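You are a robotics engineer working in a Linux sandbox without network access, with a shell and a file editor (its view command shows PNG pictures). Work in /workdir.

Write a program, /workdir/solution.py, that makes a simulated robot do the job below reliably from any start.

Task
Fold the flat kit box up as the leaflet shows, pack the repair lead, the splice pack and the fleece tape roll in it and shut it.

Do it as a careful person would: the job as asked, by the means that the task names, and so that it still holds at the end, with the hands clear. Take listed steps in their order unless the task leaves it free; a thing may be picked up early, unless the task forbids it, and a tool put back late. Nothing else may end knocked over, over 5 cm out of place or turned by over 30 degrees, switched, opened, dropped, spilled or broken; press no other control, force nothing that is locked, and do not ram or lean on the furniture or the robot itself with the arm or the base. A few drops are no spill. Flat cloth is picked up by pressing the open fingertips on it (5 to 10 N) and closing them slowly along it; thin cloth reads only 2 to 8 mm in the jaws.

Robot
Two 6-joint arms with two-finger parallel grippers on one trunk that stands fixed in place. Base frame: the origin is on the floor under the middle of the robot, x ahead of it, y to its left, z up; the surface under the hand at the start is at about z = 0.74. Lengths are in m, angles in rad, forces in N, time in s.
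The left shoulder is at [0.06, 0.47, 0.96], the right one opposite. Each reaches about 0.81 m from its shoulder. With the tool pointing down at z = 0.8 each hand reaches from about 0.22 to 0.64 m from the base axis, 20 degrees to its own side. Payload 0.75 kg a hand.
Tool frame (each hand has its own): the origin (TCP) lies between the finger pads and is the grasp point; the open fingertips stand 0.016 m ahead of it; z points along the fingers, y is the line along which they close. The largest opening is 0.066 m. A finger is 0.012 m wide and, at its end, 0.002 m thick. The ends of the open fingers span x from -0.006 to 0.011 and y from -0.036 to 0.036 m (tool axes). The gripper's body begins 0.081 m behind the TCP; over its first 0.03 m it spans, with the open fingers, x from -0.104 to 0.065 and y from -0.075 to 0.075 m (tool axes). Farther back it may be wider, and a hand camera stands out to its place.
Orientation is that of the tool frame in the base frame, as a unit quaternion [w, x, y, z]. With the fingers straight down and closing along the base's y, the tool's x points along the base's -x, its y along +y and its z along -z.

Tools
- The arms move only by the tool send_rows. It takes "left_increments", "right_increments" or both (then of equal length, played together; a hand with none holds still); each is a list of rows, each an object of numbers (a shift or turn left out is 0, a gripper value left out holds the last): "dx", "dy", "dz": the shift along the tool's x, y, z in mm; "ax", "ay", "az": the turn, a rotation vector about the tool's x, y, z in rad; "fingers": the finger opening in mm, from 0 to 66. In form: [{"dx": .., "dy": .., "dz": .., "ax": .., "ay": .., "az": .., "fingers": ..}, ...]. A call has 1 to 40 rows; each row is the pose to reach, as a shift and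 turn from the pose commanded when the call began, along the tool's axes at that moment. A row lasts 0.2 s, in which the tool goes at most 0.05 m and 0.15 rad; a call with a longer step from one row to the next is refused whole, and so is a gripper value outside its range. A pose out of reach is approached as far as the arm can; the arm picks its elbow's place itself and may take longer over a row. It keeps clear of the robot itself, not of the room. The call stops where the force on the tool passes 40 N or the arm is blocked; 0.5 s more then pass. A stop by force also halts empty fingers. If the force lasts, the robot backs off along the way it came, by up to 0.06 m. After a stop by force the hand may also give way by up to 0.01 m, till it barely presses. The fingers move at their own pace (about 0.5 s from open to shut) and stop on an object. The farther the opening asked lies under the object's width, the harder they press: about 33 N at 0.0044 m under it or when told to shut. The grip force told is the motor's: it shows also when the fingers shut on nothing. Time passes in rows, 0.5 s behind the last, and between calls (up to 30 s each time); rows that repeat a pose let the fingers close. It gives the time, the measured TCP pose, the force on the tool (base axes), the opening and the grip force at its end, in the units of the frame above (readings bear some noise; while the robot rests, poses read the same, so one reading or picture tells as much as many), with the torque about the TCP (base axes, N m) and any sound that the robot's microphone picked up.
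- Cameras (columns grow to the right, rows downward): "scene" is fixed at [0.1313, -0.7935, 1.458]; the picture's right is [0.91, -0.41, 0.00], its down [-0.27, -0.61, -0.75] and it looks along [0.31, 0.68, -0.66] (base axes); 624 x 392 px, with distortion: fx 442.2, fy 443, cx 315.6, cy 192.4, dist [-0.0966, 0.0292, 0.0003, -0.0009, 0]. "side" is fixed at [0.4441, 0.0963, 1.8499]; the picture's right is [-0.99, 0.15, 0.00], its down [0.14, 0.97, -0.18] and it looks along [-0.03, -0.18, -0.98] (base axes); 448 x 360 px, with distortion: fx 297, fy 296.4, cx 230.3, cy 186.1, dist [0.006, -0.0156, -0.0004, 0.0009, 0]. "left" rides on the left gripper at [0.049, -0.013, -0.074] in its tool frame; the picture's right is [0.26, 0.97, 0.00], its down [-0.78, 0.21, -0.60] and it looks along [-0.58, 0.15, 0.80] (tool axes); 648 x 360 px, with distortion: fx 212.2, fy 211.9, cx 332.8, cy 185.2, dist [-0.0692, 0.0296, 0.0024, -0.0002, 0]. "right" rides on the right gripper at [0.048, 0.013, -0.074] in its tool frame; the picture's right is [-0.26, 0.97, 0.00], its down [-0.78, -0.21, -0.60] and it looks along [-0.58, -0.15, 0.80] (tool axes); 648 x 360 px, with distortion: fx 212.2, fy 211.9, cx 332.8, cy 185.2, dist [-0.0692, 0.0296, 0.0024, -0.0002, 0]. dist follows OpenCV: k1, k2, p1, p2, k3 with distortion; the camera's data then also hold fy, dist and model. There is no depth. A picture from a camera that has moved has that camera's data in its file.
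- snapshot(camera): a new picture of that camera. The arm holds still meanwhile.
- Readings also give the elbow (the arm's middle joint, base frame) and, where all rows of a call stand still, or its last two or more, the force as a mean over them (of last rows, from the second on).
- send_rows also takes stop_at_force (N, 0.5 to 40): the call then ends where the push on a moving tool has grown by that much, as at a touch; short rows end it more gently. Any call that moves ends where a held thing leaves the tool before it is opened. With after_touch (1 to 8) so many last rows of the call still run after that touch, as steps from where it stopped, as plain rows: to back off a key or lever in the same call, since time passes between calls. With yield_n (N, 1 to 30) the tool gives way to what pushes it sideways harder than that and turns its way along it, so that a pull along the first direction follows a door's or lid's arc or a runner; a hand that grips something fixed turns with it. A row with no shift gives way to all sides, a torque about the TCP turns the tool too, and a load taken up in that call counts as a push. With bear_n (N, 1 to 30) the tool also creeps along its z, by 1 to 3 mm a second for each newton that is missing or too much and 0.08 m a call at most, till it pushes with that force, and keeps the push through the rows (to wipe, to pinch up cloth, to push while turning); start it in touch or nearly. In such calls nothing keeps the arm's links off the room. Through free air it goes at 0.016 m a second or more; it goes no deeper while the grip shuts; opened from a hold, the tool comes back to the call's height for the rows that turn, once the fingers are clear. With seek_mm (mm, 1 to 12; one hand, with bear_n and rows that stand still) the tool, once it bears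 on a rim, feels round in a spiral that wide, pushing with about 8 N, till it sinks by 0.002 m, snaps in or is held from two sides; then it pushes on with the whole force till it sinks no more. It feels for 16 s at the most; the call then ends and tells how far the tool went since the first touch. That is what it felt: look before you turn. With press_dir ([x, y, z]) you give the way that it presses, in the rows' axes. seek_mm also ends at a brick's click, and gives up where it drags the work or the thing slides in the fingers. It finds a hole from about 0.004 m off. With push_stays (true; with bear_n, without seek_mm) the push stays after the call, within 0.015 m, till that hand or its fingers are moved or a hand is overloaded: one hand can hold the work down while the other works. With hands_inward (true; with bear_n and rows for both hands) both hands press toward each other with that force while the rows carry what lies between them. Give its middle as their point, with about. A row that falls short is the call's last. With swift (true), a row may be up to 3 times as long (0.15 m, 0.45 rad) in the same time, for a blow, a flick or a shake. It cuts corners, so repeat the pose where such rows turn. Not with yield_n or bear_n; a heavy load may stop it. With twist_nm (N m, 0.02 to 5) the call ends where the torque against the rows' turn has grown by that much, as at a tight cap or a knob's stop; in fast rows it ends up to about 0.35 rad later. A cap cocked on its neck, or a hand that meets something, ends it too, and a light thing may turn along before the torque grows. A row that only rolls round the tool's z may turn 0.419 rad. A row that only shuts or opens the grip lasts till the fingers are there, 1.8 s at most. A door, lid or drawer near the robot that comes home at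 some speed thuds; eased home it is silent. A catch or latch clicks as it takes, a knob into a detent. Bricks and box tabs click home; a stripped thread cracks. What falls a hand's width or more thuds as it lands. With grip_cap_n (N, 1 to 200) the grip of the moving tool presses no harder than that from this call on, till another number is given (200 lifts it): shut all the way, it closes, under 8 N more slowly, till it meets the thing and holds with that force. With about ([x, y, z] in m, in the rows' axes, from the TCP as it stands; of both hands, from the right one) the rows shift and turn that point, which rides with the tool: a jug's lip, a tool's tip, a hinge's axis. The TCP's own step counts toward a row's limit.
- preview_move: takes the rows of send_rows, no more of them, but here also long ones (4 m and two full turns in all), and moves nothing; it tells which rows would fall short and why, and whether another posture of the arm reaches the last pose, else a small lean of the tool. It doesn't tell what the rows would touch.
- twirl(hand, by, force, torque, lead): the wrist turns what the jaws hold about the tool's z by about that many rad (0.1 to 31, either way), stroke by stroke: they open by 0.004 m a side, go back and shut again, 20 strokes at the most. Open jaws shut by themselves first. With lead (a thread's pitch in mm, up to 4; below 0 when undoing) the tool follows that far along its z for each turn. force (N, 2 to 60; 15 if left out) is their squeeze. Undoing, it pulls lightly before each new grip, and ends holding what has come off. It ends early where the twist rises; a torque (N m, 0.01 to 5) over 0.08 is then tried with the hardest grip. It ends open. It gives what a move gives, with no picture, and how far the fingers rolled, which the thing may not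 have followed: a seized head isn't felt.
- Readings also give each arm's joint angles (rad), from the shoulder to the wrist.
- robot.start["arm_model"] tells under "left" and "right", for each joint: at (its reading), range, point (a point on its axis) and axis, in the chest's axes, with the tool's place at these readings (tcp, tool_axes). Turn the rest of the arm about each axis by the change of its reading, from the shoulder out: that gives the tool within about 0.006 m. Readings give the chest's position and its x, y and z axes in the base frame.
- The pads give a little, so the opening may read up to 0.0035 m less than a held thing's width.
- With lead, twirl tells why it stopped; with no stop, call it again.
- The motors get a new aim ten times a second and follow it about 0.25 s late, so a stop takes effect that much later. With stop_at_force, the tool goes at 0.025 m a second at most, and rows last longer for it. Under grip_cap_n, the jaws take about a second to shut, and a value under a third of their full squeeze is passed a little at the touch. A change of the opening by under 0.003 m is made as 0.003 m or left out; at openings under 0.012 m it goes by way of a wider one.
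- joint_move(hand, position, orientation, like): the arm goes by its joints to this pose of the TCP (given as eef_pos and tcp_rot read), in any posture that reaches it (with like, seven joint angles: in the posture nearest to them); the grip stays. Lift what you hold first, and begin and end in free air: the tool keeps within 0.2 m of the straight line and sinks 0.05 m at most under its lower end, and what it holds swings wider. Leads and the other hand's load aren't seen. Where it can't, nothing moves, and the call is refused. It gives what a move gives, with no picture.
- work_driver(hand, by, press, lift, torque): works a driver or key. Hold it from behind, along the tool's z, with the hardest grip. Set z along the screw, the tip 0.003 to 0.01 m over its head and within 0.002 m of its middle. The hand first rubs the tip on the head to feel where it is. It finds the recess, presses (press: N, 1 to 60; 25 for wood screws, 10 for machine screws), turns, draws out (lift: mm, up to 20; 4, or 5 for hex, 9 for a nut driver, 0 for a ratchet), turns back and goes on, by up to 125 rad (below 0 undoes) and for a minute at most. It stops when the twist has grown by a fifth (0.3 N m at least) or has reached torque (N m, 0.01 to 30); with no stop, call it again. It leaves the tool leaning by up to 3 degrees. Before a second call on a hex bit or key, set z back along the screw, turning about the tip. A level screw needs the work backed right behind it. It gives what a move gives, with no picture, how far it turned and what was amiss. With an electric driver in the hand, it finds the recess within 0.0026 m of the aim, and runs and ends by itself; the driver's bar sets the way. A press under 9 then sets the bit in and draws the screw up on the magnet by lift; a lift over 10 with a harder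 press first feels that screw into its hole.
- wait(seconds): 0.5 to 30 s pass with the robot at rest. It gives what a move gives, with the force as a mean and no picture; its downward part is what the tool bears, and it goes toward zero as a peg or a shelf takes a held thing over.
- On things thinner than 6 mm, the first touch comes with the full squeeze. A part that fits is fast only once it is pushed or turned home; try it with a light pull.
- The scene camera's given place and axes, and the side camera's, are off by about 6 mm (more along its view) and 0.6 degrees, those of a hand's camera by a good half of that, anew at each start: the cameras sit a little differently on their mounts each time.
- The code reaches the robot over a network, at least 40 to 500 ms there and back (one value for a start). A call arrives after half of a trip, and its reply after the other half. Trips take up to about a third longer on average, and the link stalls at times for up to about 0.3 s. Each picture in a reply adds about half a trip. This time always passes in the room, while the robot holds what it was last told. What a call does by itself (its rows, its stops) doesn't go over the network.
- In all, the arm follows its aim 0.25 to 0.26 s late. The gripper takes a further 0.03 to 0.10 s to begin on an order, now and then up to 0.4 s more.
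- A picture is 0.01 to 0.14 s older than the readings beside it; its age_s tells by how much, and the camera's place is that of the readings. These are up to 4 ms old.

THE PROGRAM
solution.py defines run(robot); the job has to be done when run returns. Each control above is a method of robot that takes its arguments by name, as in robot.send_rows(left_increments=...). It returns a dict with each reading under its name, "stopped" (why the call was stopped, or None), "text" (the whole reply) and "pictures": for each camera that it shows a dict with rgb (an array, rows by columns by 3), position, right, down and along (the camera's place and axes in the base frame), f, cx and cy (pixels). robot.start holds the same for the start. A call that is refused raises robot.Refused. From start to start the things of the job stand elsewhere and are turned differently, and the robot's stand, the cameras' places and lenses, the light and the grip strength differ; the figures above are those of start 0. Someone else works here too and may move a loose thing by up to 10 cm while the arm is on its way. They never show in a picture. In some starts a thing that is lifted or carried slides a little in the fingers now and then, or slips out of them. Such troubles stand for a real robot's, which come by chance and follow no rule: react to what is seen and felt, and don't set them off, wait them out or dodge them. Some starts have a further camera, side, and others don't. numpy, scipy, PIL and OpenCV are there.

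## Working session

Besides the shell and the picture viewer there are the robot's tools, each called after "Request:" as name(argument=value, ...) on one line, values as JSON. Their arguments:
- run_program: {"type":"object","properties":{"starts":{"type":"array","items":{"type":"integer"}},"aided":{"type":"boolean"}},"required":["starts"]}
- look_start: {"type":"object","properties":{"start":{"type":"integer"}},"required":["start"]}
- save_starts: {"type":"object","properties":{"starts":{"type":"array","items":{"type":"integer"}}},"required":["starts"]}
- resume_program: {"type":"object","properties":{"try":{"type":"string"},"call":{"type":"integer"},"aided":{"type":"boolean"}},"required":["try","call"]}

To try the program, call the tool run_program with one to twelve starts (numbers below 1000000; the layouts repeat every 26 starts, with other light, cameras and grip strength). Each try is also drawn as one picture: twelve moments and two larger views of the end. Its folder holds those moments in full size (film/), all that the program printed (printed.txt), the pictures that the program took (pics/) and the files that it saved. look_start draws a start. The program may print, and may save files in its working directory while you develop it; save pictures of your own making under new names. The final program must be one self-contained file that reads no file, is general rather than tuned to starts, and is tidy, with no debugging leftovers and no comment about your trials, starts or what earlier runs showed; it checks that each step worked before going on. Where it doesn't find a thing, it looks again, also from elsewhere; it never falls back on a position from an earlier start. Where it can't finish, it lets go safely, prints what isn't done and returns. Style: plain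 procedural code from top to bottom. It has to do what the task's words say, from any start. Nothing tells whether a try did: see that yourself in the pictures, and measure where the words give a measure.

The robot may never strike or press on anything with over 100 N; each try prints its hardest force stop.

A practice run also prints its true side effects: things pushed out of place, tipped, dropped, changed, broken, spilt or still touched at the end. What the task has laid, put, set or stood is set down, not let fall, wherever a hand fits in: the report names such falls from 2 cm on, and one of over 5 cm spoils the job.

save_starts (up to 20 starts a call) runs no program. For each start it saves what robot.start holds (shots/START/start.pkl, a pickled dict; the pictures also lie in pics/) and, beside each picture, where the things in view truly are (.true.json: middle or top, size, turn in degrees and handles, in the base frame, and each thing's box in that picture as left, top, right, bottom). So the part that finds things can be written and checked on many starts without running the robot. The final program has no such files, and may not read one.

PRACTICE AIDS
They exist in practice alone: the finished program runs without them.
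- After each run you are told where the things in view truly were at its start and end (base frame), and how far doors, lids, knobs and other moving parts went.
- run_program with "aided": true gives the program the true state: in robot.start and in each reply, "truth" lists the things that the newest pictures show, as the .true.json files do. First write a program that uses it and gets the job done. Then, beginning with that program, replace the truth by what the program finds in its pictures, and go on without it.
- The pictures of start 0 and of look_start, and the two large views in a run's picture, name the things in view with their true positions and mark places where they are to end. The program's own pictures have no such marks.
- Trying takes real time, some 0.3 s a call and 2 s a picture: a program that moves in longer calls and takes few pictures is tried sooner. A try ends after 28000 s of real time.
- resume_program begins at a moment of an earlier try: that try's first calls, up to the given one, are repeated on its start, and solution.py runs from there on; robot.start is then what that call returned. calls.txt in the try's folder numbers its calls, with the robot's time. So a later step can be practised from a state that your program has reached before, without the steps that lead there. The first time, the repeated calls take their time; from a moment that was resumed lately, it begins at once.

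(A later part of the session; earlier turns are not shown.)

```bash
cd /workdir && sed -n 520,1010p solution.py
```

```text
            length = np.linalg.norm(b - a)
            t = (b - a) / length
            for s in np.linspace(3, length - 3, max(2, int(length / 6))) if length > 10 else ():
                points.append([*(a + t * s), 0])
                normals.append(vec(t[1], -t[0], 0) * turning)
                owners.append(k)
    return np.array(points), np.array(normals), np.array(owners), chart


EDGE_POINTS, EDGE_NORMALS, EDGE_OWNERS, CHART = panel_samples()


def frames(state):
    """For each panel the turn and shift that take its flat mid-plane (mm) to its place in the room (m)."""
    turns, shifts = [rz(state[2]) * [W['far'], 1, 1] / 1e3], [vec(state[0], state[1], TABLE + CARD / 2)]
    for name, angle in zip(NAMES[1:], state[3:]):
        parent, distance, out = PANELS[name][:3]
        out, k = vec(*out, 0), NAMES.index(parent)
        R = (np.eye(3) + (np.cos(angle) - 1) * (np.outer(out, out) + np.outer(UP, UP))
             + np.sin(angle) * (np.outer(UP, out) - np.outer(out, UP)))
        shifts.append(shifts[k] + turns[k] @ (out - R @ out) * distance)
        turns.append(turns[k] @ R)
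    return np.array(turns), np.array(shifts)


def box_state():
    return np.r_[W['box'], np.radians([W['fold'][name] for name in NAMES[1:]])]


def in_room(state, points, owners):
    turns, shifts = frames(state)
    return np.einsum('nij,nj->ni', turns[owners], points) + shifts[owners]


def first_hit(state, eye, targets):
    """Which panel a ray from the eye to each target meets first (-1: none), and at what share of the way."""
    turns, shifts = frames(state)
    start = np.einsum('kji,kj->ki', turns, eye - shifts) * 1e6
    ray = np.einsum('kji,nj->nki', turns, targets - eye) * 1e6
    share = -start[:, 2] / np.where(np.abs(ray[..., 2]) < 1e-9, 1e-9, ray[..., 2])
    spot = np.clip((start[:, :2] + ray[..., :2] * share[..., None]) * 2 + [350.5, 450.5], 0, [699, 1299]).astype(int)
    share = np.where((CHART[spot[..., 1], spot[..., 0]] == np.arange(len(NAMES))) & (share > 0), share, np.inf)
    return np.where(np.isfinite(share.min(1)), share.argmin(1), -1), share.min(1)


def visible_edges(pic, state):
    """The edge points that the picture should show, their pixels and normals, and whether card lies behind them."""
    c, R = camera(pic)
    middle = in_room(state, EDGE_POINTS, EDGE_OWNERS)
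    ahead = in_room(state, EDGE_POINTS + np.cross(UP, EDGE_NORMALS), EDGE_OWNERS) - middle
    across = np.cross(ahead, middle - c)
    across /= np.linalg.norm(across, axis=1)[:, None] + 1e-12
    flat = np.einsum('nji,nj->ni', frames(state)[0][EDGE_OWNERS], across) * 1e3
    facing = (flat * EDGE_NORMALS).sum(1)
    across, flat = across * np.sign(facing)[:, None], flat * np.sign(facing)[:, None]
    points = EDGE_POINTS + np.outer(np.sign(flat[:, 2]), UP) * 1.5
    rim = in_room(state, points, EDGE_OWNERS)
    q = (rim - c) @ R
    uv = project(pic, q)
    along = project(pic, (rim + ahead - c) @ R) - uv
    n = along[:, ::-1] * [1, -1] / (np.linalg.norm(along, axis=1)[:, None] + 1e-9)
    n *= np.sign(((project(pic, (rim + across * 1e-3 - c) @ R) - uv) * n).sum(1))[:, None]
    behind, share = first_hit(state, c, middle + across * 0.0025)
    seen = in_view(pic, q, uv, 5) & (first_hit(state, c, middle)[1] > 0.985) & (share > 1.08)
    return points[seen], EDGE_OWNERS[seen], uv[seen], n[seen], behind[seen] >= 0


def own_arms(pic):
    """The dark pixels that may be the robot's hands, in front of the card."""
    dark = pic['value'] < 45
    if pic['name'] in HANDS:
        (c, M), fingers = mount(pic['name'], W['cal'][pic['name']]), np.zeros(dark.shape, np.uint8)
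        for side in (1, -1):
            corners = [(0.0035 + x * (0.008 + 0.4 * d), side * (pic['opening'] / 2 - 0.002 + y * (0.007 + 0.5 * d)), 0.018 - d)
                       for d in (0, 0.04, 0.075) for x in (-1, 1) for y in (0, 1)]
            cv2.fillConvexPoly(fingers, cv2.convexHull(project(pic, (corners - c) @ M).astype(np.int32)), 1)
        dark &= fingers > 0
    return dark.astype(np.float32)


def edge_strength(pic, uv, n, on_card, reach):
    """How much the picture looks like the card's edge at each step along the normals."""
    if 'arms' not in pic:
        pic['arms'] = own_arms(pic)
    s = np.arange(-reach - 4, reach + 4.01, 0.5)
    line = uv[:, None] + n[:, None] * s[None, :, None]
    warm, shade = sample(pic['tan'], line), np.log(sample(pic['red'], line) + 20)
    card = np.maximum(warm[:, :-16], warm[:, 4:-12]) > 0.07
    against_bench = (warm[:, 6:-10] - warm[:, 10:-6]) * (np.minimum(warm[:, 12:-4], warm[:, 16:]) < 0.04) * (sample(pic['arms'], line)[:, 16:] < 0.5)
    against_card = 0.5 * np.abs(shade[:, 6:-10] - shade[:, 10:-6]) * (warm[:, 16:] > 0.07)
    return np.where(on_card[:, None], against_card, against_bench) * card, s[8:-8]


def family(names):
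    """The numbers of these panels and of all that hang on them."""
    members = []
    for k, name in enumerate(NAMES):
        if name in names or (k and NAMES.index(PANELS[name][0]) in members):
            members.append(k)
    return members


def fit_box(pics, loose=(), reaches=(14, 9, 5, 3), unknown=(), drift=1.0):
    """Fits the box's place and its creases' angles to the edges in the pictures; loose creases may have moved far."""
    state = mean = box_state()
    spread = np.r_[0.01 * drift, 0.01 * drift, 0.05 * drift, [0.3 if name in loose else 0.01 for name in NAMES[1:]]]
    for reach in reaches:
        A, b, found, wanted = np.diag(spread ** -2.0), (mean - state) / spread ** 2, 0, 1
        for pic in pics:
            points, owners, uv, n, on_card = visible_edges(pic, state)
            if len(points) < 10:
                continue
            ok, shift = peak(*edge_strength(pic, uv, n, on_card, reach), 0.07)
            ok &= ~np.isin(owners, family(unknown))
            if ok.sum() < 10:
                continue
            c, R = camera(pic)
            target = (uv + n * shift[:, None])[ok]
            r, J = linearise(lambda y: ((project(pic, (in_room(y, points[ok], owners[ok]) - c) @ R) - target) * n[ok]).sum(1), state)
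            w = np.where(on_card[ok], 0.3, 1) / (1 + (r / max(1, reach / 4)) ** 2) / max(2, reach / 2) ** 2
            A, b = A + J.T @ (J * w[:, None]), b - J.T @ (w * r)
            found, wanted = found + (np.abs(r) < 2).sum(), wanted + len(points)
        state = state + np.linalg.solve(A, b)
    W['box'], W['fold'] = state[:3], dict(zip(NAMES[1:], np.degrees(state[3:])))
    return found / wanted


def find_fold(pics, name, low, high):
    """Sets a crease to the angle at which its panel's edges agree best with the pictures."""
    angles, scores = np.arange(low, high + 1, 2.0), []
    for W['fold'][name] in angles:
        scores.append(0)
        for pic in pics:
            points, owners, uv, n, on_card = visible_edges(pic, box_state())
            own = np.isin(owners, family([name]))
            if own.any():
                strength = edge_strength(pic, uv[own], n[own], on_card[own], 2)[0].max(1)
                scores[-1] += (np.minimum(strength, 0.2) - 0.03).sum()
    W['fold'][name] = angles[np.argmax(scores)]
    return max(scores)


def seek_box(pics):
    """Sets the box to the place nearby at which its panels cover the most card and the least bench in the pictures."""
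    rows, cols = np.nonzero(CHART[::40, ::40] >= 0)
    points = in_room(box_state(), np.c_[cols * 20 - 175, rows * 20 - 225, 0 * rows], CHART[rows * 40, cols * 40]) - at(0, 0, 0)
    shifts = np.array([(x, y, 0) for x in range(-120, 121, 8) for y in range(-120, 121, 8)]) / 1e3
    cards = [((pic['warm'] > 0.1) * (pic['red'] > 60) - 2 * (pic['warm'] < -0.12) * (pic['value'] > 60)).astype(np.float32) for pic in pics]
    best = (-np.inf, None)
    for turn in np.radians(np.arange(-30, 31, 3)):
        score = 0
        for pic, card in zip(pics, cards):
            c, R = camera(pic)
            q = (points @ rz(turn).T + at(0, 0, 0) + shifts[:, None] - c) @ R
            uv = project(pic, q)
            score = score + (sample(card, uv) * in_view(pic, q, uv)).sum(1)
        if score.max() > best[0]:
            best = (score.max(), W['box'] + [*shifts[score.argmax(), :2], turn])
    W['box'] = best[1]


# Each thing's length, width and height in mm.
THINGS = {'repair lead': (142, 38, 20), 'splice pack': (80, 46, 22), 'fleece tape roll': (55, 55, 19)}
# The left camera's view of the open fingers, in units of its focal length; the right camera's is the mirror image.
OWN_FINGERS = ([(-2, -0.4), (-0.65, -0.29), (-0.26, -0.32), (-0.28, -0.15), (-0.75, 0.7), (-0.75, 1.2), (-2, 1.2)],
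               [(0.22, -0.1), (0.3, -0.17), (0.8, 0.15), (1.25, 0.27), (2, 1.2), (0.42, 1.2), (0.33, 0.45)])


def unhidden(pic):
    mask = np.ones(pic['value'].shape, np.float32)
    for corners in OWN_FINGERS if pic['name'] in HANDS else ():
        corners = np.array(corners) * [-SIGN[pic['name']], 1] * pic['f'] + [pic['cx'], pic['cy']]
        cv2.fillPoly(mask, [np.round(corners).astype(np.int32)], 0)
    return mask


def ramp(x, low, high):
    return np.clip((x - low) / (high - low), 0, 1)


def shades(pic):
    """For each pixel, between -1 and 1, how far it is dark, white, orange, label blue, tan, and bare bench or card."""
    if 'shades' not in pic:
        warm, value, known = pic['warm'], pic['value'], unhidden(pic)
        bench = (np.abs(warm + 0.25) < 0.13) & (known > 0) & (value > 60)
        card = (np.abs(warm - 0.22) < 0.1) & (known > 0) & (value > 90)
        level = value / np.median(np.r_[value[bench], value[card] / 1.45, 130])
        dark = np.maximum(ramp(level, 0.45, 0.3), ramp(level, 0.85, 0.6) * ramp(np.abs(warm), 0.17, 0.1))
        white = ramp(level, 0.75, 1.05) * ramp(np.abs(warm), 0.16, 0.09)
        orange = ramp(warm, 0.32, 0.42)
        blue = ramp(pic['violet'] - np.median(np.r_[pic['violet'][bench], 0]), 0.02, 0.06) * ramp(warm, 0, -0.1)
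        tan = ramp(warm, 0.03, 0.12) * ramp(level, 0.45, 0.7)
        ground = 1 - np.max([dark, white, orange, blue], 0)
        pic['shades'] = [(2 * shade - 1).astype(np.float32) for shade in (dark, white, orange, blue, tan, ground)], known
    return pic['shades']


def pattern(name, u, v):
    """The weight of each shade over a thing's top and around it, u mm along and v mm across it from its middle."""
    def patch(middle, half, across, half_across):
        return (np.abs(u - middle) < half) & (np.abs(v - across) < half_across)
    if name == 'repair lead':
        parts = {0: (0.5, patch(-13, 54, 0, 17) & ~patch(-12, 8, 0, 20)), 1: (0.25, patch(-12, 5, 0, 17)),
                 2: (0.25, patch(60, 10, 0, 9)), 5: (1, patch(0, 84, 0, 32) & ~patch(0, 72, 0, 21))}
    elif name == 'splice pack':
        parts = {1: (0.85, patch(0, 39, -7, 15)), 3: (0.15, patch(0, 38, 15, 6)), 5: (1, patch(0, 56, 0, 39) & ~patch(0, 42, 0, 25))}
    else:
        r = np.hypot(u, v)
        parts = {0: (0.8, np.abs(r - 24.7) < 2.6), 4: (0.2, np.abs(r - 20) < 1.6), 5: (1, np.abs(r - 36) < 7)}
    return {k: (weight * area / area.sum()).astype(np.float32) for k, (weight, area) in parts.items()}


def match_thing(name, pic, middle, half, step, yaws):
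    """The best score and pose (x, y, yaw) of a thing's top among the places within half (x, y; mm) of the middle."""
    margin = int((THINGS[name][0] / 2 + 18) / step)
    X, Y = np.meshgrid(*[m + np.arange(-int(d / step) - margin, int(d / step) + margin + 1) * step / 1e3 for m, d in zip(middle, half)])
    c, R = camera(pic)
    top = np.stack([X, Y, 0 * X + TABLE + THINGS[name][2] / 1e3], -1)
    q = (top - c) @ R
    uv = project(pic, q)
    maps, known = shades(pic)
    known = in_view(pic, q, uv) * sample(known, uv)
    seen = [sample(shade, uv) * known for shade in maps]
    a, b, _ = np.moveaxis(local(top), -1, 0)
    seen[5] -= (seen[4] + known) * 0.8 * ((np.abs(a) > 150) | (np.abs(b - 90) > 300)).astype(np.float32)
    offsets = np.stack(np.meshgrid(*[np.arange(-margin, margin + 1) * step] * 2), -1)
    best = (-1, None)
    for yaw in yaws if name != 'fleece tape roll' else (0,):
        parts = pattern(name, *np.moveaxis(offsets @ rz(yaw)[:2, :2], -1, 0))
        *inside, around = [cv2.matchTemplate(seen[k], part, cv2.TM_CCORR) for k, part in parts.items()]
        score = (sum(inside) + around) / 4 + np.minimum(sum(inside), around) / 2
        i, j = np.unravel_index(score.argmax(), score.shape)
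        if score[i, j] > best[0]:
            best = (score[i, j], vec(X[0, j + margin], Y[i + margin, 0], yaw))
    return best


def spot(name, pics, middle=(0.5, 0), half=(300, 680), least=0.45):
    """Finds a thing in the picture that shows it best, and notes its pose."""
    found = []
    for pic in pics:
        pose = match_thing(name, pic, middle, half, 3, np.radians(np.arange(0, 360, 8)))[1]
        found.append(match_thing(name, pic, pose[:2], (6, 6), 1, pose[2] + np.radians(np.arange(-6, 7, 1.5))))
    score, pose = max(found, key=lambda match: match[0])
    if score > least:
        W['things'][name] = pose
    return score > least


BENCH_CORNER = vec(0.2, -0.85)


def bare_bench(pics):
    """A map, in cells of 5 mm, of where the pictures show the bench's own blue."""
    X, Y = np.meshgrid(np.arange(130) * 0.005 + BENCH_CORNER[0], np.arange(341) * 0.005 + BENCH_CORNER[1], indexing='ij')
    votes = 0
    for pic in pics:
        c, R = camera(pic)
        q = (np.stack([X, Y, 0 * X + TABLE], -1) - c) @ R
        uv = project(pic, q)
        maps, known = shades(pic)
        bench = (sample(pic['warm'], uv) < -0.12) & (sample(maps[5], uv) > 0)
        votes = votes + in_view(pic, q, uv) * sample(known, uv) * (2.0 * bench - 1) / (q ** 2).sum(-1)
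    return votes > 0


def felt(h):
    return np.array(W['now'][h + '_wrist_force']), np.array(W['now'][h + '_moment']), W['now'][h + '_grasp_force']


def opening(h):
    return W['now'][h + '_grip_width'] * 1e3


def pause(seconds):
    W['now'] = W['robot'].wait(seconds=seconds)


def end_of(h):
    """-1 for the hand at the box's front, +1 for the hand at its lid."""
    return -1 if h == W['front'] else 1


def other(h):
    return HANDS[h == HANDS[0]]


def rise(hands, height=90):
    routes = {h: [above(W['aim'][h], max(0, height - local(W['aim'][h][0])[2]))] for h in hands}
    follow(routes, 0.04, push={h: np.zeros(3) for h in hands})
    for h in hands:
        learn_lag(h)


def travel(goals, height=110):
    """Lifts the hands, carries them across and lowers them to their goals."""
    routes = {}
    for h, goal in goals.items():
        routes[h] = [above(pose, max(0, height - local(pose[0])[2])) for pose in (W['aim'][h], goal)] + [goal]
    return follow(routes, 0.045, 0.14, push={h: np.zeros(3) for h in goals})


def lookout(h, b=0, apart=150):
    """A pose from which the hand's camera sees the box around b, and that leaves the other hand room there."""
    s = end_of(h)
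    p, R = at(0, b + s * apart, 150), tool(0, -s * 15, s * 90)
    return p - unit(p - SHOULDER[h]) * [1.2, 1.2, 0] * max(0, stretch(h, p - R @ TIP, R) - 0.57), R, 66


def refit(pics, ranges):
    fit_box(pics, (), (20, 12, 7), ranges)
    for name, (low, high) in ranges.items():
        find_fold(pics, name, low, high)
    return fit_box(pics, ranges, (6, 4, 3))


def look(hands, ranges={}):
    """Refits the box to new pictures; ranges gives the creases that have moved and the angles between which they lie."""
    pics, before = [snap(h) for h in hands], (W['box'], dict(W['fold']))
    quality = refit(pics, ranges)
    if quality < 0.45:
        near = W['box'], W['fold']
        W['box'], W['fold'] = before
        seek_box(pics + [snap('scene')])
        again = refit(pics, ranges)
        if again < quality + 0.05:
            W['box'], W['fold'] = near
        quality = max(quality, again)
    return quality


def survey(ranges={}, b=0):
    travel({h: lookout(h, b) for h in HANDS})
    return look(HANDS, ranges)


FOLDING, LIFTING, PACKING = 0.05, 0.135, 0.0


def station(offset, x=0.40):
    """The box's pose square in front of the robot, so far toward the hand at its front."""
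    return vec(x, -offset * SIGN[W['front']], np.round(W['box'][2] / np.pi) * np.pi)


def slide_box(goal, front_rows, lid_rows, half_width):
    """Slides the blank under both hands' fingertips."""
    start, spots = W['box'].copy(), {}
    for h in HANDS:
        rows = np.linspace(*(front_rows if h == W['front'] else lid_rows), 8)
        grid = np.array([(x, y, 3) for x in np.linspace(-half_width, half_width, 8) for y in rows]) / 1e3
        off = [np.linalg.norm((placed(box, grid)[:, :2] - [0.38, -0.2 * SIGN[h]]) * [2, 1], axis=1) for box in (start, goal)]
        spots[h] = grid[np.max(off, 0).argmin()]
    poses = {h: [(placed(box, spots[h]), rz(box[2] - start[2]) @ tool(0, 0, 90 * end_of(h)), 20)
                 for box in np.linspace(start, goal, 8)] for h in HANDS}
    travel({h: above(poses[h][0], 30) for h in HANDS})
    land({h: poses[h][0] for h in HANDS}, (16, 8))
    follow({h: poses[h][:1] for h in HANDS}, push={h: -UP * 9 for h in HANDS})
    offsets = {h: miss_by(h) for h in HANDS}
    follow({h: poses[h][1:] for h in HANDS}, step=0.015)
    follow({h: [(poses[h][-1][0] + (offsets[h] - miss_by(h)) * [1, 1, 0], None, None)] for h in HANDS}, step=0.005)
    rise(HANDS)
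    W['box'] = goal


def keep_station(offset, x=0.40):
    """Slides the blank to where the hands can work on it."""
    goal, flat = station(offset, x), max(W['fold'].values()) < 10
    for attempt in range(4):
        if np.abs((W['box'] - goal) / [0.012, 0.018, 0.06]).max() < 1:
            return True
        slide_box(goal, *(((-170, -20), (190, 330), 70) if flat else ((-20, 0), (240, 260), 10)))
        survey()
    return False


def jaws(crease, tilt, width, inset):
    """The pose with one fingertip on the card behind a crease, and the other toward its flap, raised by tilt degrees."""
    out = way(*crease['out'], 0)
    R = rv(np.cross(out, UP) * np.radians(tilt)) @ tool(0, 0, -90)
    return by_finger(at(*crease['place'], 3) - out * inset / 1e3, R, -out, width)


def feel_bench(h, crease, width, inset):
    """With the inner finger bearing on the card, tilts the hand till the outer one touches the bench."""
    axis, moments = np.cross(way(*crease['out'], 0), UP), []
    for tilt in np.r_[-0.5, -1, np.arange(-1.5, -5.1, -0.33)]:
        move(h, *jaws(crease, tilt, width, inset))
        moments.append(felt(h)[1] @ axis)
        if len(moments) > 2 and moments[-1] > np.median(moments[1:-1]) + 0.25:
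            break
    return tilt


def prise(h, name, force):
    """Clamps a flat flap between its edge and a fingertip that bears on the card behind its crease, and rocks it up."""
    crease, start = CREASES[name], np.radians(max(W['fold'][name], 0))
    length = crease['length']
    inset = 60 - length * np.cos(start)
    travel({h: above(jaws(crease, 1, 66, inset), 60), other(h): lookout(other(h), crease['place'][1], 300)}, 90)
    land({h: jaws(crease, 1, 66, inset)})
    bear(h, -UP * force)
    first, slack = feel_bench(h, crease, 66, inset), 0
    for tilts in ([first] * 7, np.r_[np.linspace(first, 2, 4), 4, 6, 8], np.linspace(10, 22, 6), np.linspace(25, 42, 7)):
        widths = inset * np.cos(np.radians(tilts)) + np.sqrt(length ** 2 - (inset * np.sin(np.radians(tilts))) ** 2) + slack
        done = follow({h: [(*jaws(crease, tilt, width, inset)[:2], width - 18) for tilt, width in zip(tilts, widths)]},
                      push={h: -UP * force}, grip_cap_n=15)
        slack += opening(h) - widths[-1] - 1
        force -= max(0, np.linalg.norm(felt(h)[0]) - 34) + 6 * (tilts[-1] > 20)
        if not done or slack < -inset - 9:
            break
    if done:
        follow({h: [jaws(crease, tilts[-1] * 0.8, width, inset) for width in np.linspace(opening(h), 66, 4)]}, push={h: -UP * 7})
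    let_go(h, 66)


def let_go(h, width):
    follow({h: [(W['aim'][h][0], None, width)] * 2}, push={h: np.zeros(3)})
    rise([h], 80)


def lever(h, name):
    """Pins a flat flap to the bench, and swings the rest of the box up about its crease by a side wall."""
    crease, holder = CREASES[name], other(h)
    out, (side, b, lean, share) = way(*crease['out'], 0), crease['handle']
    pivot, axis = at(*crease['place'], 1.5), np.cross(UP, out)
    pin = at(*crease['place'], 5) + out * 0.013, tool(*crease['lean']), 0
    travel({h: lookout(h, b, 260)})
    if grip_wall(holder, side, b, lean):
        travel({h: above(pin, 60)}, 80)
        land({h: pin}, (16, 8))
        bear(h, -UP * 16)
        p, R, _ = W['aim'][holder]
        arc = [(pivot + rv(axis * t) @ (p - pivot) + UP * 0.004 * t, rv(axis * t * share) @ R, 0) for t in np.radians(np.linspace(0, crease.get('swing', 45), 10))]
        follow({holder: arc}, step=0.015)
        pause(6)
        follow({holder: arc[:-4:-1]}, step=0.015)
        follow({h: [(pin[0] + out * 0.03 - pin[1][:, 2] * 0.06, None, None)]}, push={h: np.zeros(3)})
        learn_lag(h)
        follow({holder: arc[-4::-1]}, step=0.015)
    let_go(holder, 30)


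def press_home(h, normal, within=0.001):
    """Raises the push along a normal until the fingertips have got where they were sent."""
    for attempt in range(3):
        short = -miss_by(h) @ normal
        if short < within:
            return
        q = read_joints(h)
        give = (jacobian(h, q)[:3] @ strain(h, q, normal)) @ normal
        bear(h, W['push'][h] + normal * min(0.9 * short / give, 4))


def sweep(h, name, top):
    """Takes a raised flap's edge with the inside of one finger, and carries it over to the angle top."""
    crease, start = CREASES[name], W['fold'][name]
    out, length, (a, b) = way(*crease['out'], 0), crease['length'], crease['place']
    R = tool(*crease['lean'])

    def pose(angle, r, lower=0):
        c, s = np.cos(np.radians(angle)), np.sin(np.radians(angle))
        return by_finger(at(a, b, max(1.5 + r * s - 1.5 * c - lower, 0.5) + 5 * abs(R[2, 0])) + out * (r * c + 1.5 * s) / 1e3, R, out, 66)

    def normal(angle):
        return UP * np.cos(np.radians(angle)) - out * np.sin(np.radians(angle))
    first = pose(start, length, 15)
    clear = (first[0] + out * (0.008 + start / 1e4), R, 66)
    travel({h: above(clear, 45)}, 80)
    land({h: clear}, (20, 9))
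    if start < 55:
        follow({h: [first]}, step=0.004, push={h: -out * 8})
        follow({h: [pose(t, length, 12) for t in np.arange(start, 55, 6)]}, step=0.008, push={h: UP * 2 - out * 8})
    for low, high in ((55, 80), (80, 110), (110, 140), (140, 180)):
        angles = np.linspace(low, min(high, top), 5)[1:]
        if low < top and start < high:
            follow({h: [pose(t, length - 12) for t in angles]}, step=0.008, push={h: normal(angles.mean()) * 4})
    press_home(h, normal(top))
    pause(10)
    back = [pose(t, length - 12) for t in np.arange(top - 15, top * 0.6 - 25, -15)]
    follow({h: back + [(back[-1][0] + out * 0.012, R, 66)]}, push={h: np.zeros(3)})
    rise([h], 70)


def crease_up(h, name, top, enough):
    """Bends a flap far over, so that it springs back to the angle wanted."""
    crease = CREASES[name]
    for attempt in range(10):
        if W['fold'][name] > enough:
            return True
        keep_station(*crease['station'])
        if W['fold'][name] < 13:
```

```bash
cd /workdir && sed -n 1010,1650p solution.py | cut -c1-200 | head -330
```

```text
        if W['fold'][name] < 13:
            lever(h, name) if 'handle' in crease else prise(h, name, (25, 27, 23)[attempt % 3])
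            ranges = {name: (0, 40)}
        else:
            travel({h: lookout(h, crease['hold'], 230)})
            hold_down(other(h), -12 * crease['out'][0], crease['hold'], 20)
            sweep(h, name, top)
            travel({h: lookout(h, crease['hold'], 230)}, 70)
            ranges = {name: (0, 104), **{NAMES[k]: (-28, 0) for k in family([name])[1:]}}
            W['fold'].update({ear: -13 for ear in ranges if ear != name})
        survey(ranges, crease['view'])
    return False


def hold_down(h, a, b, force=18):
    """Presses the card onto the bench with both fingertips, leaning away from the other hand."""
    pose = at(a, b, 5.5), tool(0, -end_of(h) * 35, end_of(h) * 90), 60
    travel({h: above(pose, 60)})
    land({h: pose}, (16, 8))
    bear(h, -UP * force)


def fold_ear(h, name, top):
    """Sweeps an ear inward with the tip of the outer finger, low down so that the side wall stays as it is."""
    e, s = end_of(h), PANELS[PANELS[name][0]][2][0]
    R = tool(0, -e * 35, e * 90)

    def pose(angle, z=13):
        t = np.radians(angle)
        return by_finger(at(s * (103 - 46 * np.sin(t) + 2 * np.cos(t)), e * (102 + 46 * np.cos(t) + 2 * np.sin(t)), z), R, way(s, 0, 0), 66)
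    start = np.clip(W['fold'][name] - 26, -60, -30)
    travel({h: pose(start, 70)}, 80)
    land({h: pose(start)}, (45, 20, 10))
    follow({h: [pose(k) for k in np.linspace(start, top, 20)]}, step=0.01)
    pause(10)
    follow({h: [pose(k) for k in np.arange(top - 20, 40, -20)] + [pose(40), pose(40, 70)]}, step=0.02)


def right_side(h, s):
    """Nudges a side wall upright again."""
    e = end_of(h)

    def pose(a, z):
        return by_finger(at(s * a, e * 40, z), tool(0, -e * 30, e * 90), way(s, 0, 0), 66)
    travel({h: pose(126, 70)}, 80)
    land({h: pose(126, 30)}, (15,))
    follow({h: [pose(101, 30), pose(101, 30)]}, step=0.008, push={h: way(-s * 8, 0, 0)})
    follow({h: [pose(124, 30), pose(124, 70)]}, push={h: np.zeros(3)})


def grip_wall(h, s, b, lean=30):
    """Takes a raised side wall between the fingers."""
    pose = at(s * 103, b, 24), tool(0, -end_of(h) * lean, end_of(h) * 90), 36
    travel({h: above(pose, 50)})
    land({h: pose}, (20, 8))
    follow({h: [(pose[0], None, 0)] * 4}, grip_cap_n=200)
    return 1 < opening(h) < 5


def roll_point(front, bend, r):
    """Where (b, z) the inner wall's outer face lies r mm from its crease, with the front wall and the roll at these angles."""
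    t = np.radians([front, front + min(bend, 90), front + bend])
    return vec(-101.5, 1.5) + vec(-np.cos(t) @ [48, 6.7, r] - 1.5 * np.sin(t[2]), np.sin(t) @ [48, 6.7, r] - 1.5 * np.cos(t[2]))


def pusher(point, lean, width, a=0):
    """The pose that puts the tip of the finger toward the lid at (b, z), the hand leaning to the front."""
    return by_finger(at(a, *point), tool(0, lean, 180), way(0, 1, 0), width)


def lifter(point, a=0):
    """The pose that puts the tip of the lower finger at (b, z), so that its inner face is a ramp."""
    return by_finger(at(a, *point), tool(0, 45, 180), way(0, -1, 0), 66)


def raise_front(h):
    """Slips a finger under the inner wall's end while the other hand tilts the box, and bends the front wall up."""
    holder = other(h)
    travel({h: above(lifter((-224, 9), -10), 55), holder: lookout(holder, 0, 200)}, 90)
    land({h: lifter((-224, 9), -10)}, (20, 10))
    if grip_wall(holder, -1, 45):
        held = W['aim'][holder]
        follow({holder: [above(held, 46)]}, step=0.008)
        move(h, *lifter((-184, 9), -10), step=0.005)
        follow({h: [lifter((-184, 24), -10)], holder: [held]}, step=0.004, push={holder: -UP * 8})
        follow({h: [lifter(roll_point(front, 0, 27)) for front in range(20, 86, 8)]}, step=0.008)
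        pause(4)
        follow({h: [lifter(roll_point(front, 0, 27)) for front in (70, 55, 40, 25)] + [lifter((-225, 40))]})
    let_go(holder, 30)


def stand_front(h):
    """Pushes the half-raised front wall upright against the ears."""
    start = int(W['fold']['front']) - 12
    travel({h: pusher((-225, roll_point(start, 0, 45.5)[1] - 14), 42, 0)}, 130)
    correct(h)
    follow({h: [pusher(roll_point(front, 0, 45.5) + [6, -14], 42, 0) for front in np.linspace(start, 65, 5)]}, step=0.008)
    follow({h: [pusher(roll_point(front, 0, r), 42, 0) for front, r in ((76, 30), (84, 24), (91, 24))]}, step=0.008, push={h: way(0, 3, 0)})


def roll_front(h):
    for bend, r, force in [(15, 24, 7), (30, 24, 8), (45, 24, 8), (60, 28, 8), (75, 32, 8), (90, 35, 8), (105, 36, 8), (120, 36, 8), (135, 35, 8), (150, 34, 6)]:
        point, t = roll_point(91, bend, r), np.radians(min(bend, 100))
        lean = np.clip(np.degrees(np.arctan2(point[1] - 41, point[0] + 103)), -8, 42)
        width = (point[0] + 103) * np.cos(np.radians(lean)) + (point[1] - (41 if lean > -8 else 50)) * np.sin(np.radians(lean))
        width += max(0, 75 - bend) / 4
        p, R, _ = pusher(point, lean, width)
        follow({h: [(p, R, max(0, width - max(0, bend - 80) / 25))]}, step=0.004, push={h: way(0, max(force * np.cos(t), 6), -force * np.sin(t))}, grip_cap_n=200)


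def lock_front(h):
    """Pinches the inner wall against the front wall and rocks it, so that its tabs ride over the floor and into their slots."""
    def pose(z, width, lean=0):
        return by_finger(at(0, -97, z), tool(0, lean, 180), way(0, -1, 0), width)
    W['clicks'] = 0
    follow({h: [pose(20, 33, -4), pose(9, 36)]}, step=0.004, push={h: way(0, 3, 0)})
    for width in (28, 22, 16, 10, 0):
        follow({h: [(*pose(9, max(width, 10))[:2], width)] * 3}, step=0.004)
    for lean in (3, 6, 9, 12, 0, -4, -8) * 6:
        if W['clicks'] < 2 and (lean <= 3 or opening(h) > 9.3):
            follow({h: [(*pose(9, max(opening(h) - 3, 8), lean)[:2], 0)] * 3}, step=0.004)
    follow({h: [(*pose(9, 8)[:2], 0)]}, step=0.004)
    return W['clicks'] >= 2


CREASES = {
    'near side': dict(out=(-1, 0), length=48.4, place=(-101.5, -50), lean=(7, 28, -90), hold=-5, view=0, station=(FOLDING, 0.43)),
    'far side': dict(out=(1, 0), length=48.4, place=(101.5, -50), lean=(-7, 28, -90), hold=-5, view=0, station=(FOLDING, 0.40), handle=(-1, 45, 30, 1)),
    'near wing': dict(out=(-1, 0), length=40.3, place=(-97, 250), lean=(7, -28, 90), hold=195, view=190, station=(LIFTING, 0.435), handle=(1, -50, 0, 1)),
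    'far wing': dict(out=(1, 0), length=40.3, place=(97, 250), lean=(-7, -28, 90), hold=195, view=190, station=(LIFTING, 0.40), handle=(-1, -10, 15, 1)),
    'flap': dict(out=(0, 1), length=42, place=(0, 342.7), lean=(0, -18, 180), hold=215, view=240, station=(LIFTING, 0.40), handle=(-1, 25, 30, 0.6), swing=40)}


def lid_point(back, lid, r, inward=-1.5):
    """Where (b, z) a point lies that is r mm along the lid from its crease and so far inward of it."""
    t = np.radians([back, back + lid])
    return vec(101.5, 1.5) + vec(np.cos(t) @ [48.2, r] - inward * np.sin(t[1]), np.sin(t) @ [48.2, r] + inward * np.cos(t[1]))


def lid_pusher(point, lean):
    """The pose that puts both fingertips at (b, z), the hand reaching in from behind the lid."""
    return at(0, *point), tool(0, -lean, 90), 50


def front_grip(lean, width=0):
    return at(0, -98.2 - lean * 0.23, 13 + max(lean, 0) * 0.1), tool(0, lean, 180), width


def grip_front(h):
    travel({h: above(front_grip(0, 40), 65)})
    land({h: front_grip(0, 40)}, (45, 20, 8))
    follow({h: [front_grip(0)] * 4}, grip_cap_n=200)
    return 6 < opening(h) < 13


def raise_lid(h):
    """Slips the fingers under the lid's end while the other hand tilts the box, and swings the lid and the back wall upright."""
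    holder, start = other(h), lid_pusher((400, 22), 45)
    travel({h: above(start, 40), holder: lookout(holder)}, 80)
    land({h: start}, (15,))
    if not grip_front(holder):
        return False
    move(holder, *front_grip(13), turn=0.04)
    move(h, *lid_pusher((305, 24), 45), step=0.012)
    follow({h: [lid_pusher(lid_point(18, 0, 165), 60)], holder: [front_grip(0)]}, step=0.008, turn=0.04)
    for leg in ((26, 34, 42, 50), (60, 70, 80, 90, 98)):
        follow({h: [lid_pusher(lid_point(back, 0, 160), 70) for back in leg]}, step=0.015)
    pause(10)
    follow({h: [lid_pusher(lid_point(back, 0, r), 70) for back, r in ((80, 160), (65, 160), (50, 160), (35, 160), (25, 165), (25, 260))]})
    return True


def carry_box(h, goal):
    """Slides the box by its front wall."""
    steps = []
    for W['box'] in np.linspace(W['box'], goal, 6)[1:]:
        steps.append(front_grip(0))
    follow({h: steps}, step=0.012)


def straddle(gape, flap, r=26, slack=0):
    """The pose with one fingertip on the lid, which gapes by so many degrees, and the other r mm down its flap."""
    t = np.radians(flap)
    upper = lid_point(90, 90 - gape, 171)
    lower = lid_point(90, 90 - gape, 193 + r * np.cos(t) + 1.5 * np.sin(t), r * np.sin(t) - 1.5 * np.cos(t))
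    span = upper - lower
    return pusher(upper, np.degrees(np.arctan2(span[1], span[0])), np.linalg.norm(span) + slack)


def backstop(z, lean, width):
    """The pose that puts the outer fingertip against the front wall."""
    return by_finger(at(0, -104, z), tool(0, lean, 180), way(0, -1, 0), width)


def shut_lid(h):
    """Swings the lid over until its wings have entered the box, while the other hand keeps the box from sliding."""
    holder, bend = other(h), np.clip(W['fold']['lid'] - 10, 0, 30)
    start = W['fold']['back'] + W['fold']['lid'] - bend - 13
    follow({h: [above(lid_pusher(lid_point(start, bend, 290), 70), 40)]}, 0.04, 0.14)
    learn_lag(h)
    swing = [(start, bend, 260), *[(back, bend, 160) for back in np.linspace(start, 90, 5)]]
    follow({h: [lid_pusher(lid_point(*place), 70 - bend / 3) for place in swing]}, step=0.02)
    follow({h: [lid_pusher(lid_point(90, lid, 150), 70 - lid / 3) for lid in np.linspace(bend, 30, 4)]}, step=0.012)
    follow({holder: [backstop(13, 0, 16), backstop(25, 0, 24), backstop(42, 0, 24), backstop(42, 25, 24), backstop(42, 48, 24), backstop(42, 48, 0)]}, step=0.008)
    for lid in (38, 44, 50, 56, 62, 68):
        follow({h: [lid_pusher(lid_point(90, lid, 180 - lid), 70 - lid / 2.7)]}, step=0.008)


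def tuck(h):
    """Bends the flap in behind the front wall and presses the lid home, while the other hand backs the box."""
    backer = other(h)
    follow({h: [pusher((-170, 60), 40, 0), pusher((-165, 140), 20, 40), above(straddle(22, 62, slack=18), 40)]})
    learn_lag(h)
    follow({h: [above(straddle(22, 62, slack=18), 15), straddle(16, 62, slack=18)]}, step=0.008)
    stop = at(0, 103, 36), tool(0, -45, 90), 60
    follow({backer: [above(W['aim'][backer], 25), (at(0, 135, 95), stop[1], 60), (at(0, 135, 36), None, None)]})
    correct(backer)
    follow({backer: [(at(0, 106, 36), None, None)]}, step=0.006)
    for gape, flap, r in ((16, 62, 26), (16, 77, 26), (16, 92, 26), (15, 102, 26), (12, 102, 24), (9, 102, 19), (6, 100, 13)):
        follow({h: [straddle(gape, flap, r)]}, step=0.004, turn=0.06, push={h: way(0, (flap - 62) / 5, 0)})
    follow({h: [pusher(lid_point(90, 84, 171), 10, 60)]}, step=0.004, turn=0.06, push={h: np.zeros(3)})
    if miss_by(h)[2] < 0.012:
        follow({h: [pusher(lid_point(90, 90, 171), 8, 60)]}, step=0.004, push={h: -UP * 8})
    pause(15)
    follow({backer: [(at(0, 135, 40), None, None)]})
    rise(HANDS, 120)


def lid_is_shut():
    """Looks at the box from both ends, and notes how its lid stands."""
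    travel({h: lookout(h, 0, 230) for h in HANDS}, 200)
    pics, options = [snap(h) for h in HANDS], []
    fit_box(pics, (), (20, 12, 7), ['back'])
    for back, flap in ((88, 87), (70, 65), (60, 65), (50, 65), (40, 65)):
        W['fold'].update(back=back, flap=flap)
        options.append((find_fold(pics, 'lid', 0, 96), dict(W['fold'])))
    W['fold'] = max(options, key=lambda option: option[0])[1]
    quality = fit_box(pics, ('back', 'lid'), (9, 6, 4, 3))
    return W['fold']['back'] > 80 and W['fold']['back'] + W['fold']['lid'] > 176


def downward(heading, lean=0, toward=(1, 0, 0)):
    """Tool axes that point down with the camera at this heading, leaning by degrees toward a direction."""
    return rv(np.cross(toward, UP) * np.radians(lean)) @ aim(-UP, rz(heading)[:, 0])


def approach(pose):
    """For a place on the bench: the hand on its side, the point, the way from that shoulder to it and how far it is."""
    h, p = HANDS[int(pose[1] < 0)], vec(pose[0], pose[1], TABLE)
    span = (p - SHOULDER[h]) * [1, 1, 0]
    return h, p, unit(span), np.linalg.norm(span)


def homeward(out):
    return np.arctan2(-out[1], -out[0])


def leaning(h, p, heading, least=0):
    """Tool axes that lean away from the shoulder no more than the fingertips need to reach p."""
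    for lean in range(least, 61, 2):
        R = downward(heading, lean, unit((p - SHOULDER[h]) * [1, 1, 0]))
        if stretch(h, p - R @ TIP, R) < 0.583:
            break
    return R


def go(h, goal, height=110):
    """Carries one hand across; over the lid, where that stands in the way."""
    start = W['aim'][h]
    outside = [local(pose[0])[1] > 200 for pose in (start, goal)]
    if W['fold']['back'] < 15 or outside[0] == outside[1]:
        return travel({h: goal}, height)
    outer, inner = (start, goal) if outside[0] else (goal, start)
    route = [above(outer, max(0, 150 - local(outer[0])[2])), (at(0, 400, 235), tool(0, 0, 180), None),
             (at(0, 200, 235), inner[1], None), above(inner, max(0, 80 - local(inner[0])[2]))]
    return follow({h: (route if outside[0] else route[::-1]) + [goal]}, 0.04, 0.14, push={h: np.zeros(3)})


def step_aside(h):
    go(h, (vec(0.42, -0.42 * SIGN[h], TABLE + 0.24), downward(-SIGN[h] * np.pi / 2), 66))
    learn_lag(h)


def view_bench(turn=0):
    """Pictures of both ends of the bench from several places."""
    for h in HANDS:
        step_aside(h)
    pics = [snap('scene')]
    for y in (0.56, 0.42, 0.28):
        follow({h: [(vec(0.44 + 0.08 * turn, -SIGN[h] * y, TABLE + 0.28), downward(-SIGN[h] * (np.pi / 2 + 0.5 * turn)), 66)]
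                for h in HANDS}, 0.045, 0.14)
        pics += [snap(h) for h in HANDS]
    for h in HANDS:
        step_aside(h)
    return pics


def search(names):
    for turn in (0, 1, -1):
        pics = view_bench(turn)
        if 'bench' not in W:
            W['bench'] = bare_bench(pics[1:])
        names = [name for name in names if not spot(name, pics)]
        if not names:
            break
    return not names


def inspect(name):
    """Looks at a thing from close by, and searches the bench where it is no longer there."""
    for attempt in range(3):
        if name in W['things']:
            h, p, out, distance = approach(W['things'][name])
            go(h, (p - out * max(0.015, distance - 0.55) + UP * 0.12, downward(homeward(out)), 66))
            learn_lag(h)
            if spot(name, [snap(h)], p[:2], (130, 130)):
                return True
            del W['things'][name]
        search([name])
    return False


def footprint(name, pose, margin=0):
    """Points that cover a thing, and so many mm around it."""
    half = np.array(THINGS[name][:2]) / 2 + margin
    points = np.array([(u, v, 0) for u in np.linspace(-half[0], half[0], 9) for v in np.linspace(-half[1], half[1], 5)])
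    if name == 'fleece tape roll':
        points *= half[0] / np.maximum(np.linalg.norm(points, axis=1), half[0])[:, None]
    return placed(pose, points / 1e3)
```

```bash
cd /workdir && sed -n 1340,1650p solution.py
```

```text
def clearance(name, pose):
    """How many mm a thing at this pose lies from the other things."""
    own = footprint(name, pose)[:, None]
    return min([np.linalg.norm(own - footprint(n, p), axis=2).min() * 1e3 for n, p in W['things'].items() if n != name] + [100])


def off_blank(name, pose):
    """How many mm a thing at this pose lies from where the blank is, will be slid and will be worked on."""
    work = np.array([(a, b, 0) for a in (-180, 200) for b in (-250, 400)]) / 1e3
    corners = np.r_[placed(W['box'], np.c_[OUTLINE, 0 * OUTLINE[:, 0]]), placed(station(FOLDING), work)]
    hull = cv2.convexHull((corners[:, :2] * 1e3).astype(np.float32))
    return -max(cv2.pointPolygonTest(hull, tuple(p), True) for p in footprint(name, pose)[:, :2] * 1e3)


def free_spot(name, dragged):
    """The nearest pose on the bare bench that is in reach and out of the way; for a thing that is dragged, with a free path."""
    start, options = W['things'][name], []
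    known = [footprint(n, p, 25) for n, p in W['things'].items()]
    for x in np.arange(0.36, 0.59, 0.02):
        for y in np.arange(0.38, 0.67, 0.02) * np.sign(start[1]):
            for yaw in (start[2],) if dragged else (0, np.pi / 2):
                pose = vec(x, y, yaw)
                around = footprint(name, pose, 20)
                bare = W['bench'][tuple(np.round((around[:, :2] - BENCH_CORNER) / 0.005).astype(int).T)]
                bare |= np.linalg.norm(around[:, None] - np.vstack(known), axis=2).min(1) < 0.015
                lack = max(0, 55 - clearance(name, pose)) + max(0, 30 - off_blank(name, pose)) + 5 * (~bare).sum()
                if dragged:
                    lack += max(0, 25 - min(clearance(name, p) for p in np.linspace(start, pose, 9)[1:]))
                options.append((lack * 0.02 + np.linalg.norm(pose[:2] - start[:2]) + 10 * (approach(pose)[3] > 0.545), pose))
    return min(options, key=lambda option: option[0])[1]


def drag(name):
    """Draws a thing that is too far off to be gripped nearer, with both fingertips on its top."""
    h, p, out, _ = approach(W['things'][name])
    goal, top = free_spot(name, True), p + UP * (THINGS[name][2] + 4) / 1e3
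    R, width = leaning(h, top, homeward(out), 20), 46 if name == 'fleece tape roll' else 24
    go(h, (top + UP * 0.05 - out * 0.03, R, width))
    land({h: (top, R, width)}, (20, 8))
    bear(h, -UP * 8)
    move(h, vec(goal[0], goal[1], top[2]), step=0.012)
    rise([h], 110)
    W['things'][name] = goal


def holding(h, name):
    return abs(opening(h) - THINGS[name][1]) < 6


def in_box(name, margin=0):
    a, b, _ = local(footprint(name, W['things'][name])).T
    return np.abs(a).max() < 98 - margin and -93 + margin < b.min() and b.max() < 101 - margin


def grip_pose(name):
    h, p, out, _ = approach(W['things'][name])
    boxed, yaw = in_box(name, -20), W['things'][name][2]
    if name == 'fleece tape roll':
        yaw = W['box'][2] + np.pi / 2 if boxed else homeward(out)
    wanted = np.arctan2(*way(0, end_of(h), 0)[1::-1]) if boxed else np.pi - SIGN[h] * 0.6
    p = p + UP * (0.005 + CARD * boxed)
    return p, leaning(h, p, wanted + (yaw - wanted + np.pi / 2) % np.pi - np.pi / 2), 66


def pick(name):
    """Takes a thing up by its sides; gives the hand that holds it, or None."""
    for attempt in range(7):
        if not inspect(name):
            return None
        h, _, _, distance = approach(W['things'][name])
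        if distance > 0.6 and not in_box(name, -20):
            drag(name)
            continue
        first = grip_pose(name)
        follow({h: [above(first, 75), above(first, 50)]}, 0.04, 0.14)
        correct(h)
        if not spot(name, [snap(h)], first[0][:2], (15, 15), 0.55):
            continue
        grip = grip_pose(name)
        land({h: grip}, (36, 25))
        if miss_by(h)[2] < 0.007:
            follow({h: [(*grip[:2], 0)] * 5}, grip_cap_n=20)
            W['grip height'] = local(tip(h)[0])[2] - 3 * in_box(name, -20)
        W['load'] = name
        lifted = holding(h, name) and move(h, grip[0] + UP * 0.025, step=0.01) and holding(h, name)
        if lifted:
            return h
        W['load'] = None
        rise([h], 60)
    return None


def put(h, name, pose, floor=0):
    """Carries what the hand holds to a pose and sets it down there, or else where it was; True where it got there."""
    places = [(pose, floor)] * 3 + [(vec(*W['things'][name][:2], np.arctan2(*W['aim'][h][1][1::-1, 0])), 3 * in_box(name, -20))] * 2
    for attempt, (place, height) in enumerate(places):
        p = vec(place[0], place[1], TABLE + (height + np.clip(W['grip height'], 3, 9) - 1) / 1e3)
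        goal = (p, leaning(h, p, place[2]), 0)
        if go(h, above(goal, 70), 80) or not holding(h, name):
            break
    carried = holding(h, name)
    if carried:
        correct(h)
        land({h: goal}, (45, 25, 10))
    W['things'][name], W['load'] = place if carried else vec(*tip(h)[0][:2], 0), None
    follow({h: [(W['aim'][h][0], None, THINGS[name][1] + 14)] * 3})
    rise([h], 75)
    return carried and attempt < 3


def clear_way(far_too):
    """Sets aside the things that lie in the way, and draws near those that are out of reach."""
    for attempt in range(8):
        distances = {name: approach(pose)[3] for name, pose in W['things'].items()}
        names = [name for name, pose in W['things'].items()
                 if (off_blank(name, pose) < 15 and distances[name] <= 0.6) or (far_too and distances[name] > 0.575)]
        if not names:
            return True
        name = min(names, key=distances.get)
        h = pick(name) if distances[name] <= 0.6 else None
        if h:
            pose = free_spot(name, False)
            put(h, name, vec(pose[0], pose[1], np.pi + pose[2] * SIGN[h]))
        elif distances[name] > 0.6 and inspect(name):
            drag(name)
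        inspect(name)
    return False


def slot(name, h):
    """The pose in the box that is meant for a thing: the lead along the near side, each of the others toward its own end."""
    a, b = (-42, 4) if name == 'repair lead' else (40, W['ends'][name] * (46 if name == 'fleece tape roll' else 39) + 3)
    return vec(*at(a, b, 0)[:2], np.arctan2(*way(0, end_of(h), 0)[1::-1]))


def packed(h):
    """The things that a picture from over the box shows lying well inside it."""
    go(h, (at(0, end_of(h) * 60, 140), tool(0, 0, end_of(h) * 90), 66))
    learn_lag(h)
    look([h])
    pic = snap(h)
    inside = [name for name in W['things'] if in_box(name, -20)]
    return [name for name in inside if spot(name, [pic], W['things'][name][:2], (60, 60)) and in_box(name, 9)]


def find_box():
    """Finds the blank, and calibrates the arms and their cameras on its outline."""
    pics = [prepare(pic, name, W['now']) for name, pic in W['now']['pictures'].items()]
    W['box'] = find_blank(pics)
    if W['box'] is not None:
        calibrate(pics, (30, 25, 20, 12, 8, 5, 4, 3, 3))
    W['aim'] = {h: (*tip(h), 66) for h in HANDS}
    for x, y, z, yaw, roll, pitch in ((0.36, 0.2, 0.92, 1.5, 0, 0), (0.46, 0.16, 0.88, 2.2, 0.2, 0.3), (0.36, 0.16, 0.86, 0.6, -0.3, 0.1),
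                                      (0.40, 0.2, 0.90, 1.5, 0.5, 0.3), (0.40, 0.16, 0.85, 1.5, -0.5, 0)):
        follow({h: [(vec(x, -SIGN[h] * y, z), rz(SIGN[h] * yaw) @ ry(-pitch) @ rx(SIGN[h] * roll) @ np.diag([-1.0, 1, -1]), 66)]
                for h in HANDS}, 0.04, 0.13)
        for h in HANDS:
            learn_lag(h)
        pics += [snap(h) for h in HANDS]
    if W['box'] is None:
        W['box'] = find_blank(pics)
        if W['box'] is None:
            return False
        calibrate(pics, (30, 25))
    misses = calibrate(pics, (20, 12, 8, 5, 4, 3, 3, 3))
    W['aim'] = {h: (*tip(h), 66) for h in HANDS}
    W['front'], W['back'] = take_sides()
    return len(misses) > 8 and np.median([miss for _, _, miss in misses]) < 1


def make_room():
    search(list(THINGS))
    clear_way(False)
    survey()
    return keep_station(FOLDING, 0.43) and clear_way(True)


def fold_sides():
    survey()
    return crease_up(W['front'], 'near side', 144, 78) and crease_up(W['front'], 'far side', 151, 78)


def fold_ears():
    for h, end in ((W['front'], ' front ear'), (W['back'], ' back ear')):
        for attempt in range(4):
            open_ears = [side + end for side in ('near', 'far') if W['fold'][side + end] < 68]
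            if not open_ears:
                break
            if attempt == 3:
                return False
            keep_station(FOLDING)
            travel({h: lookout(h, 0, 260)})
            hold_down(other(h), 0, -end_of(h) * 40)
            for name in open_ears:
                fold_ear(h, name, 140 if h == W['front'] else 152)
            if h == W['back']:
                right_side(h, 1)
                right_side(h, -1)
            travel({h: lookout(h, 0, 200)}, 70)
            survey({'near side': (60, 96), 'far side': (60, 96), **dict.fromkeys(open_ears, (-30, 104))})
    return True


def fold_front():
    h = W['front']
    for attempt in range(4):
        keep_station(FOLDING)
        if W['fold']['front'] > 25:
            break
        raise_front(h)
        survey({'front': (0, 70)})
    travel({h: lookout(h, 0, 260)}, 130)
    if W['fold']['front'] <= 25 or not grip_wall(other(h), -1, 45):
        return False
    stand_front(h)
    roll_front(h)
    locked = lock_front(h)
    for hand in HANDS:
        move(hand, W['aim'][hand][0], None, 30, push={hand: np.zeros(3)})
    rise(HANDS)
    W['fold'].update({'front': 90, 'top': 82, 'inner': 98, 'near side': 90, 'far side': 90, 'near front ear': 90, 'far front ear': 90})
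    survey()
    return locked


def fold_lid_flaps():
    h = W['back']
    return crease_up(h, 'near wing', 153, 85) and crease_up(h, 'far wing', 153, 85) and crease_up(h, 'flap', 105, 50)


def lift_lid():
    h, holder = W['back'], W['front']
    for attempt in range(3):
        keep_station(FOLDING)
        raised = raise_lid(h)
        follow({h: [(at(0, 440, 170), None, None)]})
        step_aside(h)
        if raised:
            carry_box(holder, station(PACKING))
        move(holder, *front_grip(0, 36))
        travel({holder: lookout(holder)})
        look([holder], {'back': (0, 60), 'lid': (-6, 50)})
        if W['fold']['back'] > 25:
            return True
    return False


def pack_things():
    tape_end = 1 if local(approach(W['things'].get('fleece tape roll', (0.4, -0.4)))[1])[1] > 0 else -1
    W['ends'], done = {'fleece tape roll': tape_end, 'splice pack': -tape_end}, []
    for attempt in range(12):
        name = next(name for name in THINGS if name not in done)
        for h in HANDS:
            if name not in W['things'] or h != approach(W['things'][name])[0]:
                step_aside(h)
        h = pick(name)
        if not h:
            return False
        step_aside(other(h))
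        look([other(h)])
        put(h, name, slot(name, h), 3)
        done = packed(h)
        if len(done) == len(THINGS):
            return True
    return False


def shut_box():
    h, holder = W['back'], W['front']
    for attempt in range(4):
        if W['fold']['back'] + W['fold']['lid'] < 150:
            step_aside(h)
            travel({holder: lookout(holder)})
            look([holder], {'back': (20, 90)})
            if not grip_front(holder):
                let_go(holder, 36)
                continue
            shut_lid(h)
        tuck(holder)
        if lid_is_shut():
            return True
    return False


STEPS = (('find the box', find_box), ('make room for the blank', make_room), ('fold the sides up', fold_sides),
         ('fold the ears in', fold_ears), ('roll the front wall and lock it', fold_front),
         ('crease the wings and the flap', fold_lid_flaps), ('raise the back wall and the lid', lift_lid),
         ('pack the three things', pack_things), ('shut the lid', shut_box))


def stand_clear():
    """Opens the fingers and takes both hands away from the work."""
    for h in HANDS:
        let_go(h, min(opening(h) + 25, 66))
        step_aside(h)


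def run(robot):
    begin(robot)
    done = 0
    try:
        while done < len(STEPS) and STEPS[done][1]():
            done += 1
    except robot.Refused as refusal:
        print('A move was refused:', refusal)
    if done:
        stand_clear()
    print('Not done: ' + '; '.join(what for what, _ in STEPS[done:]) if done < len(STEPS) else 'The box is folded, packed and shut.')
```

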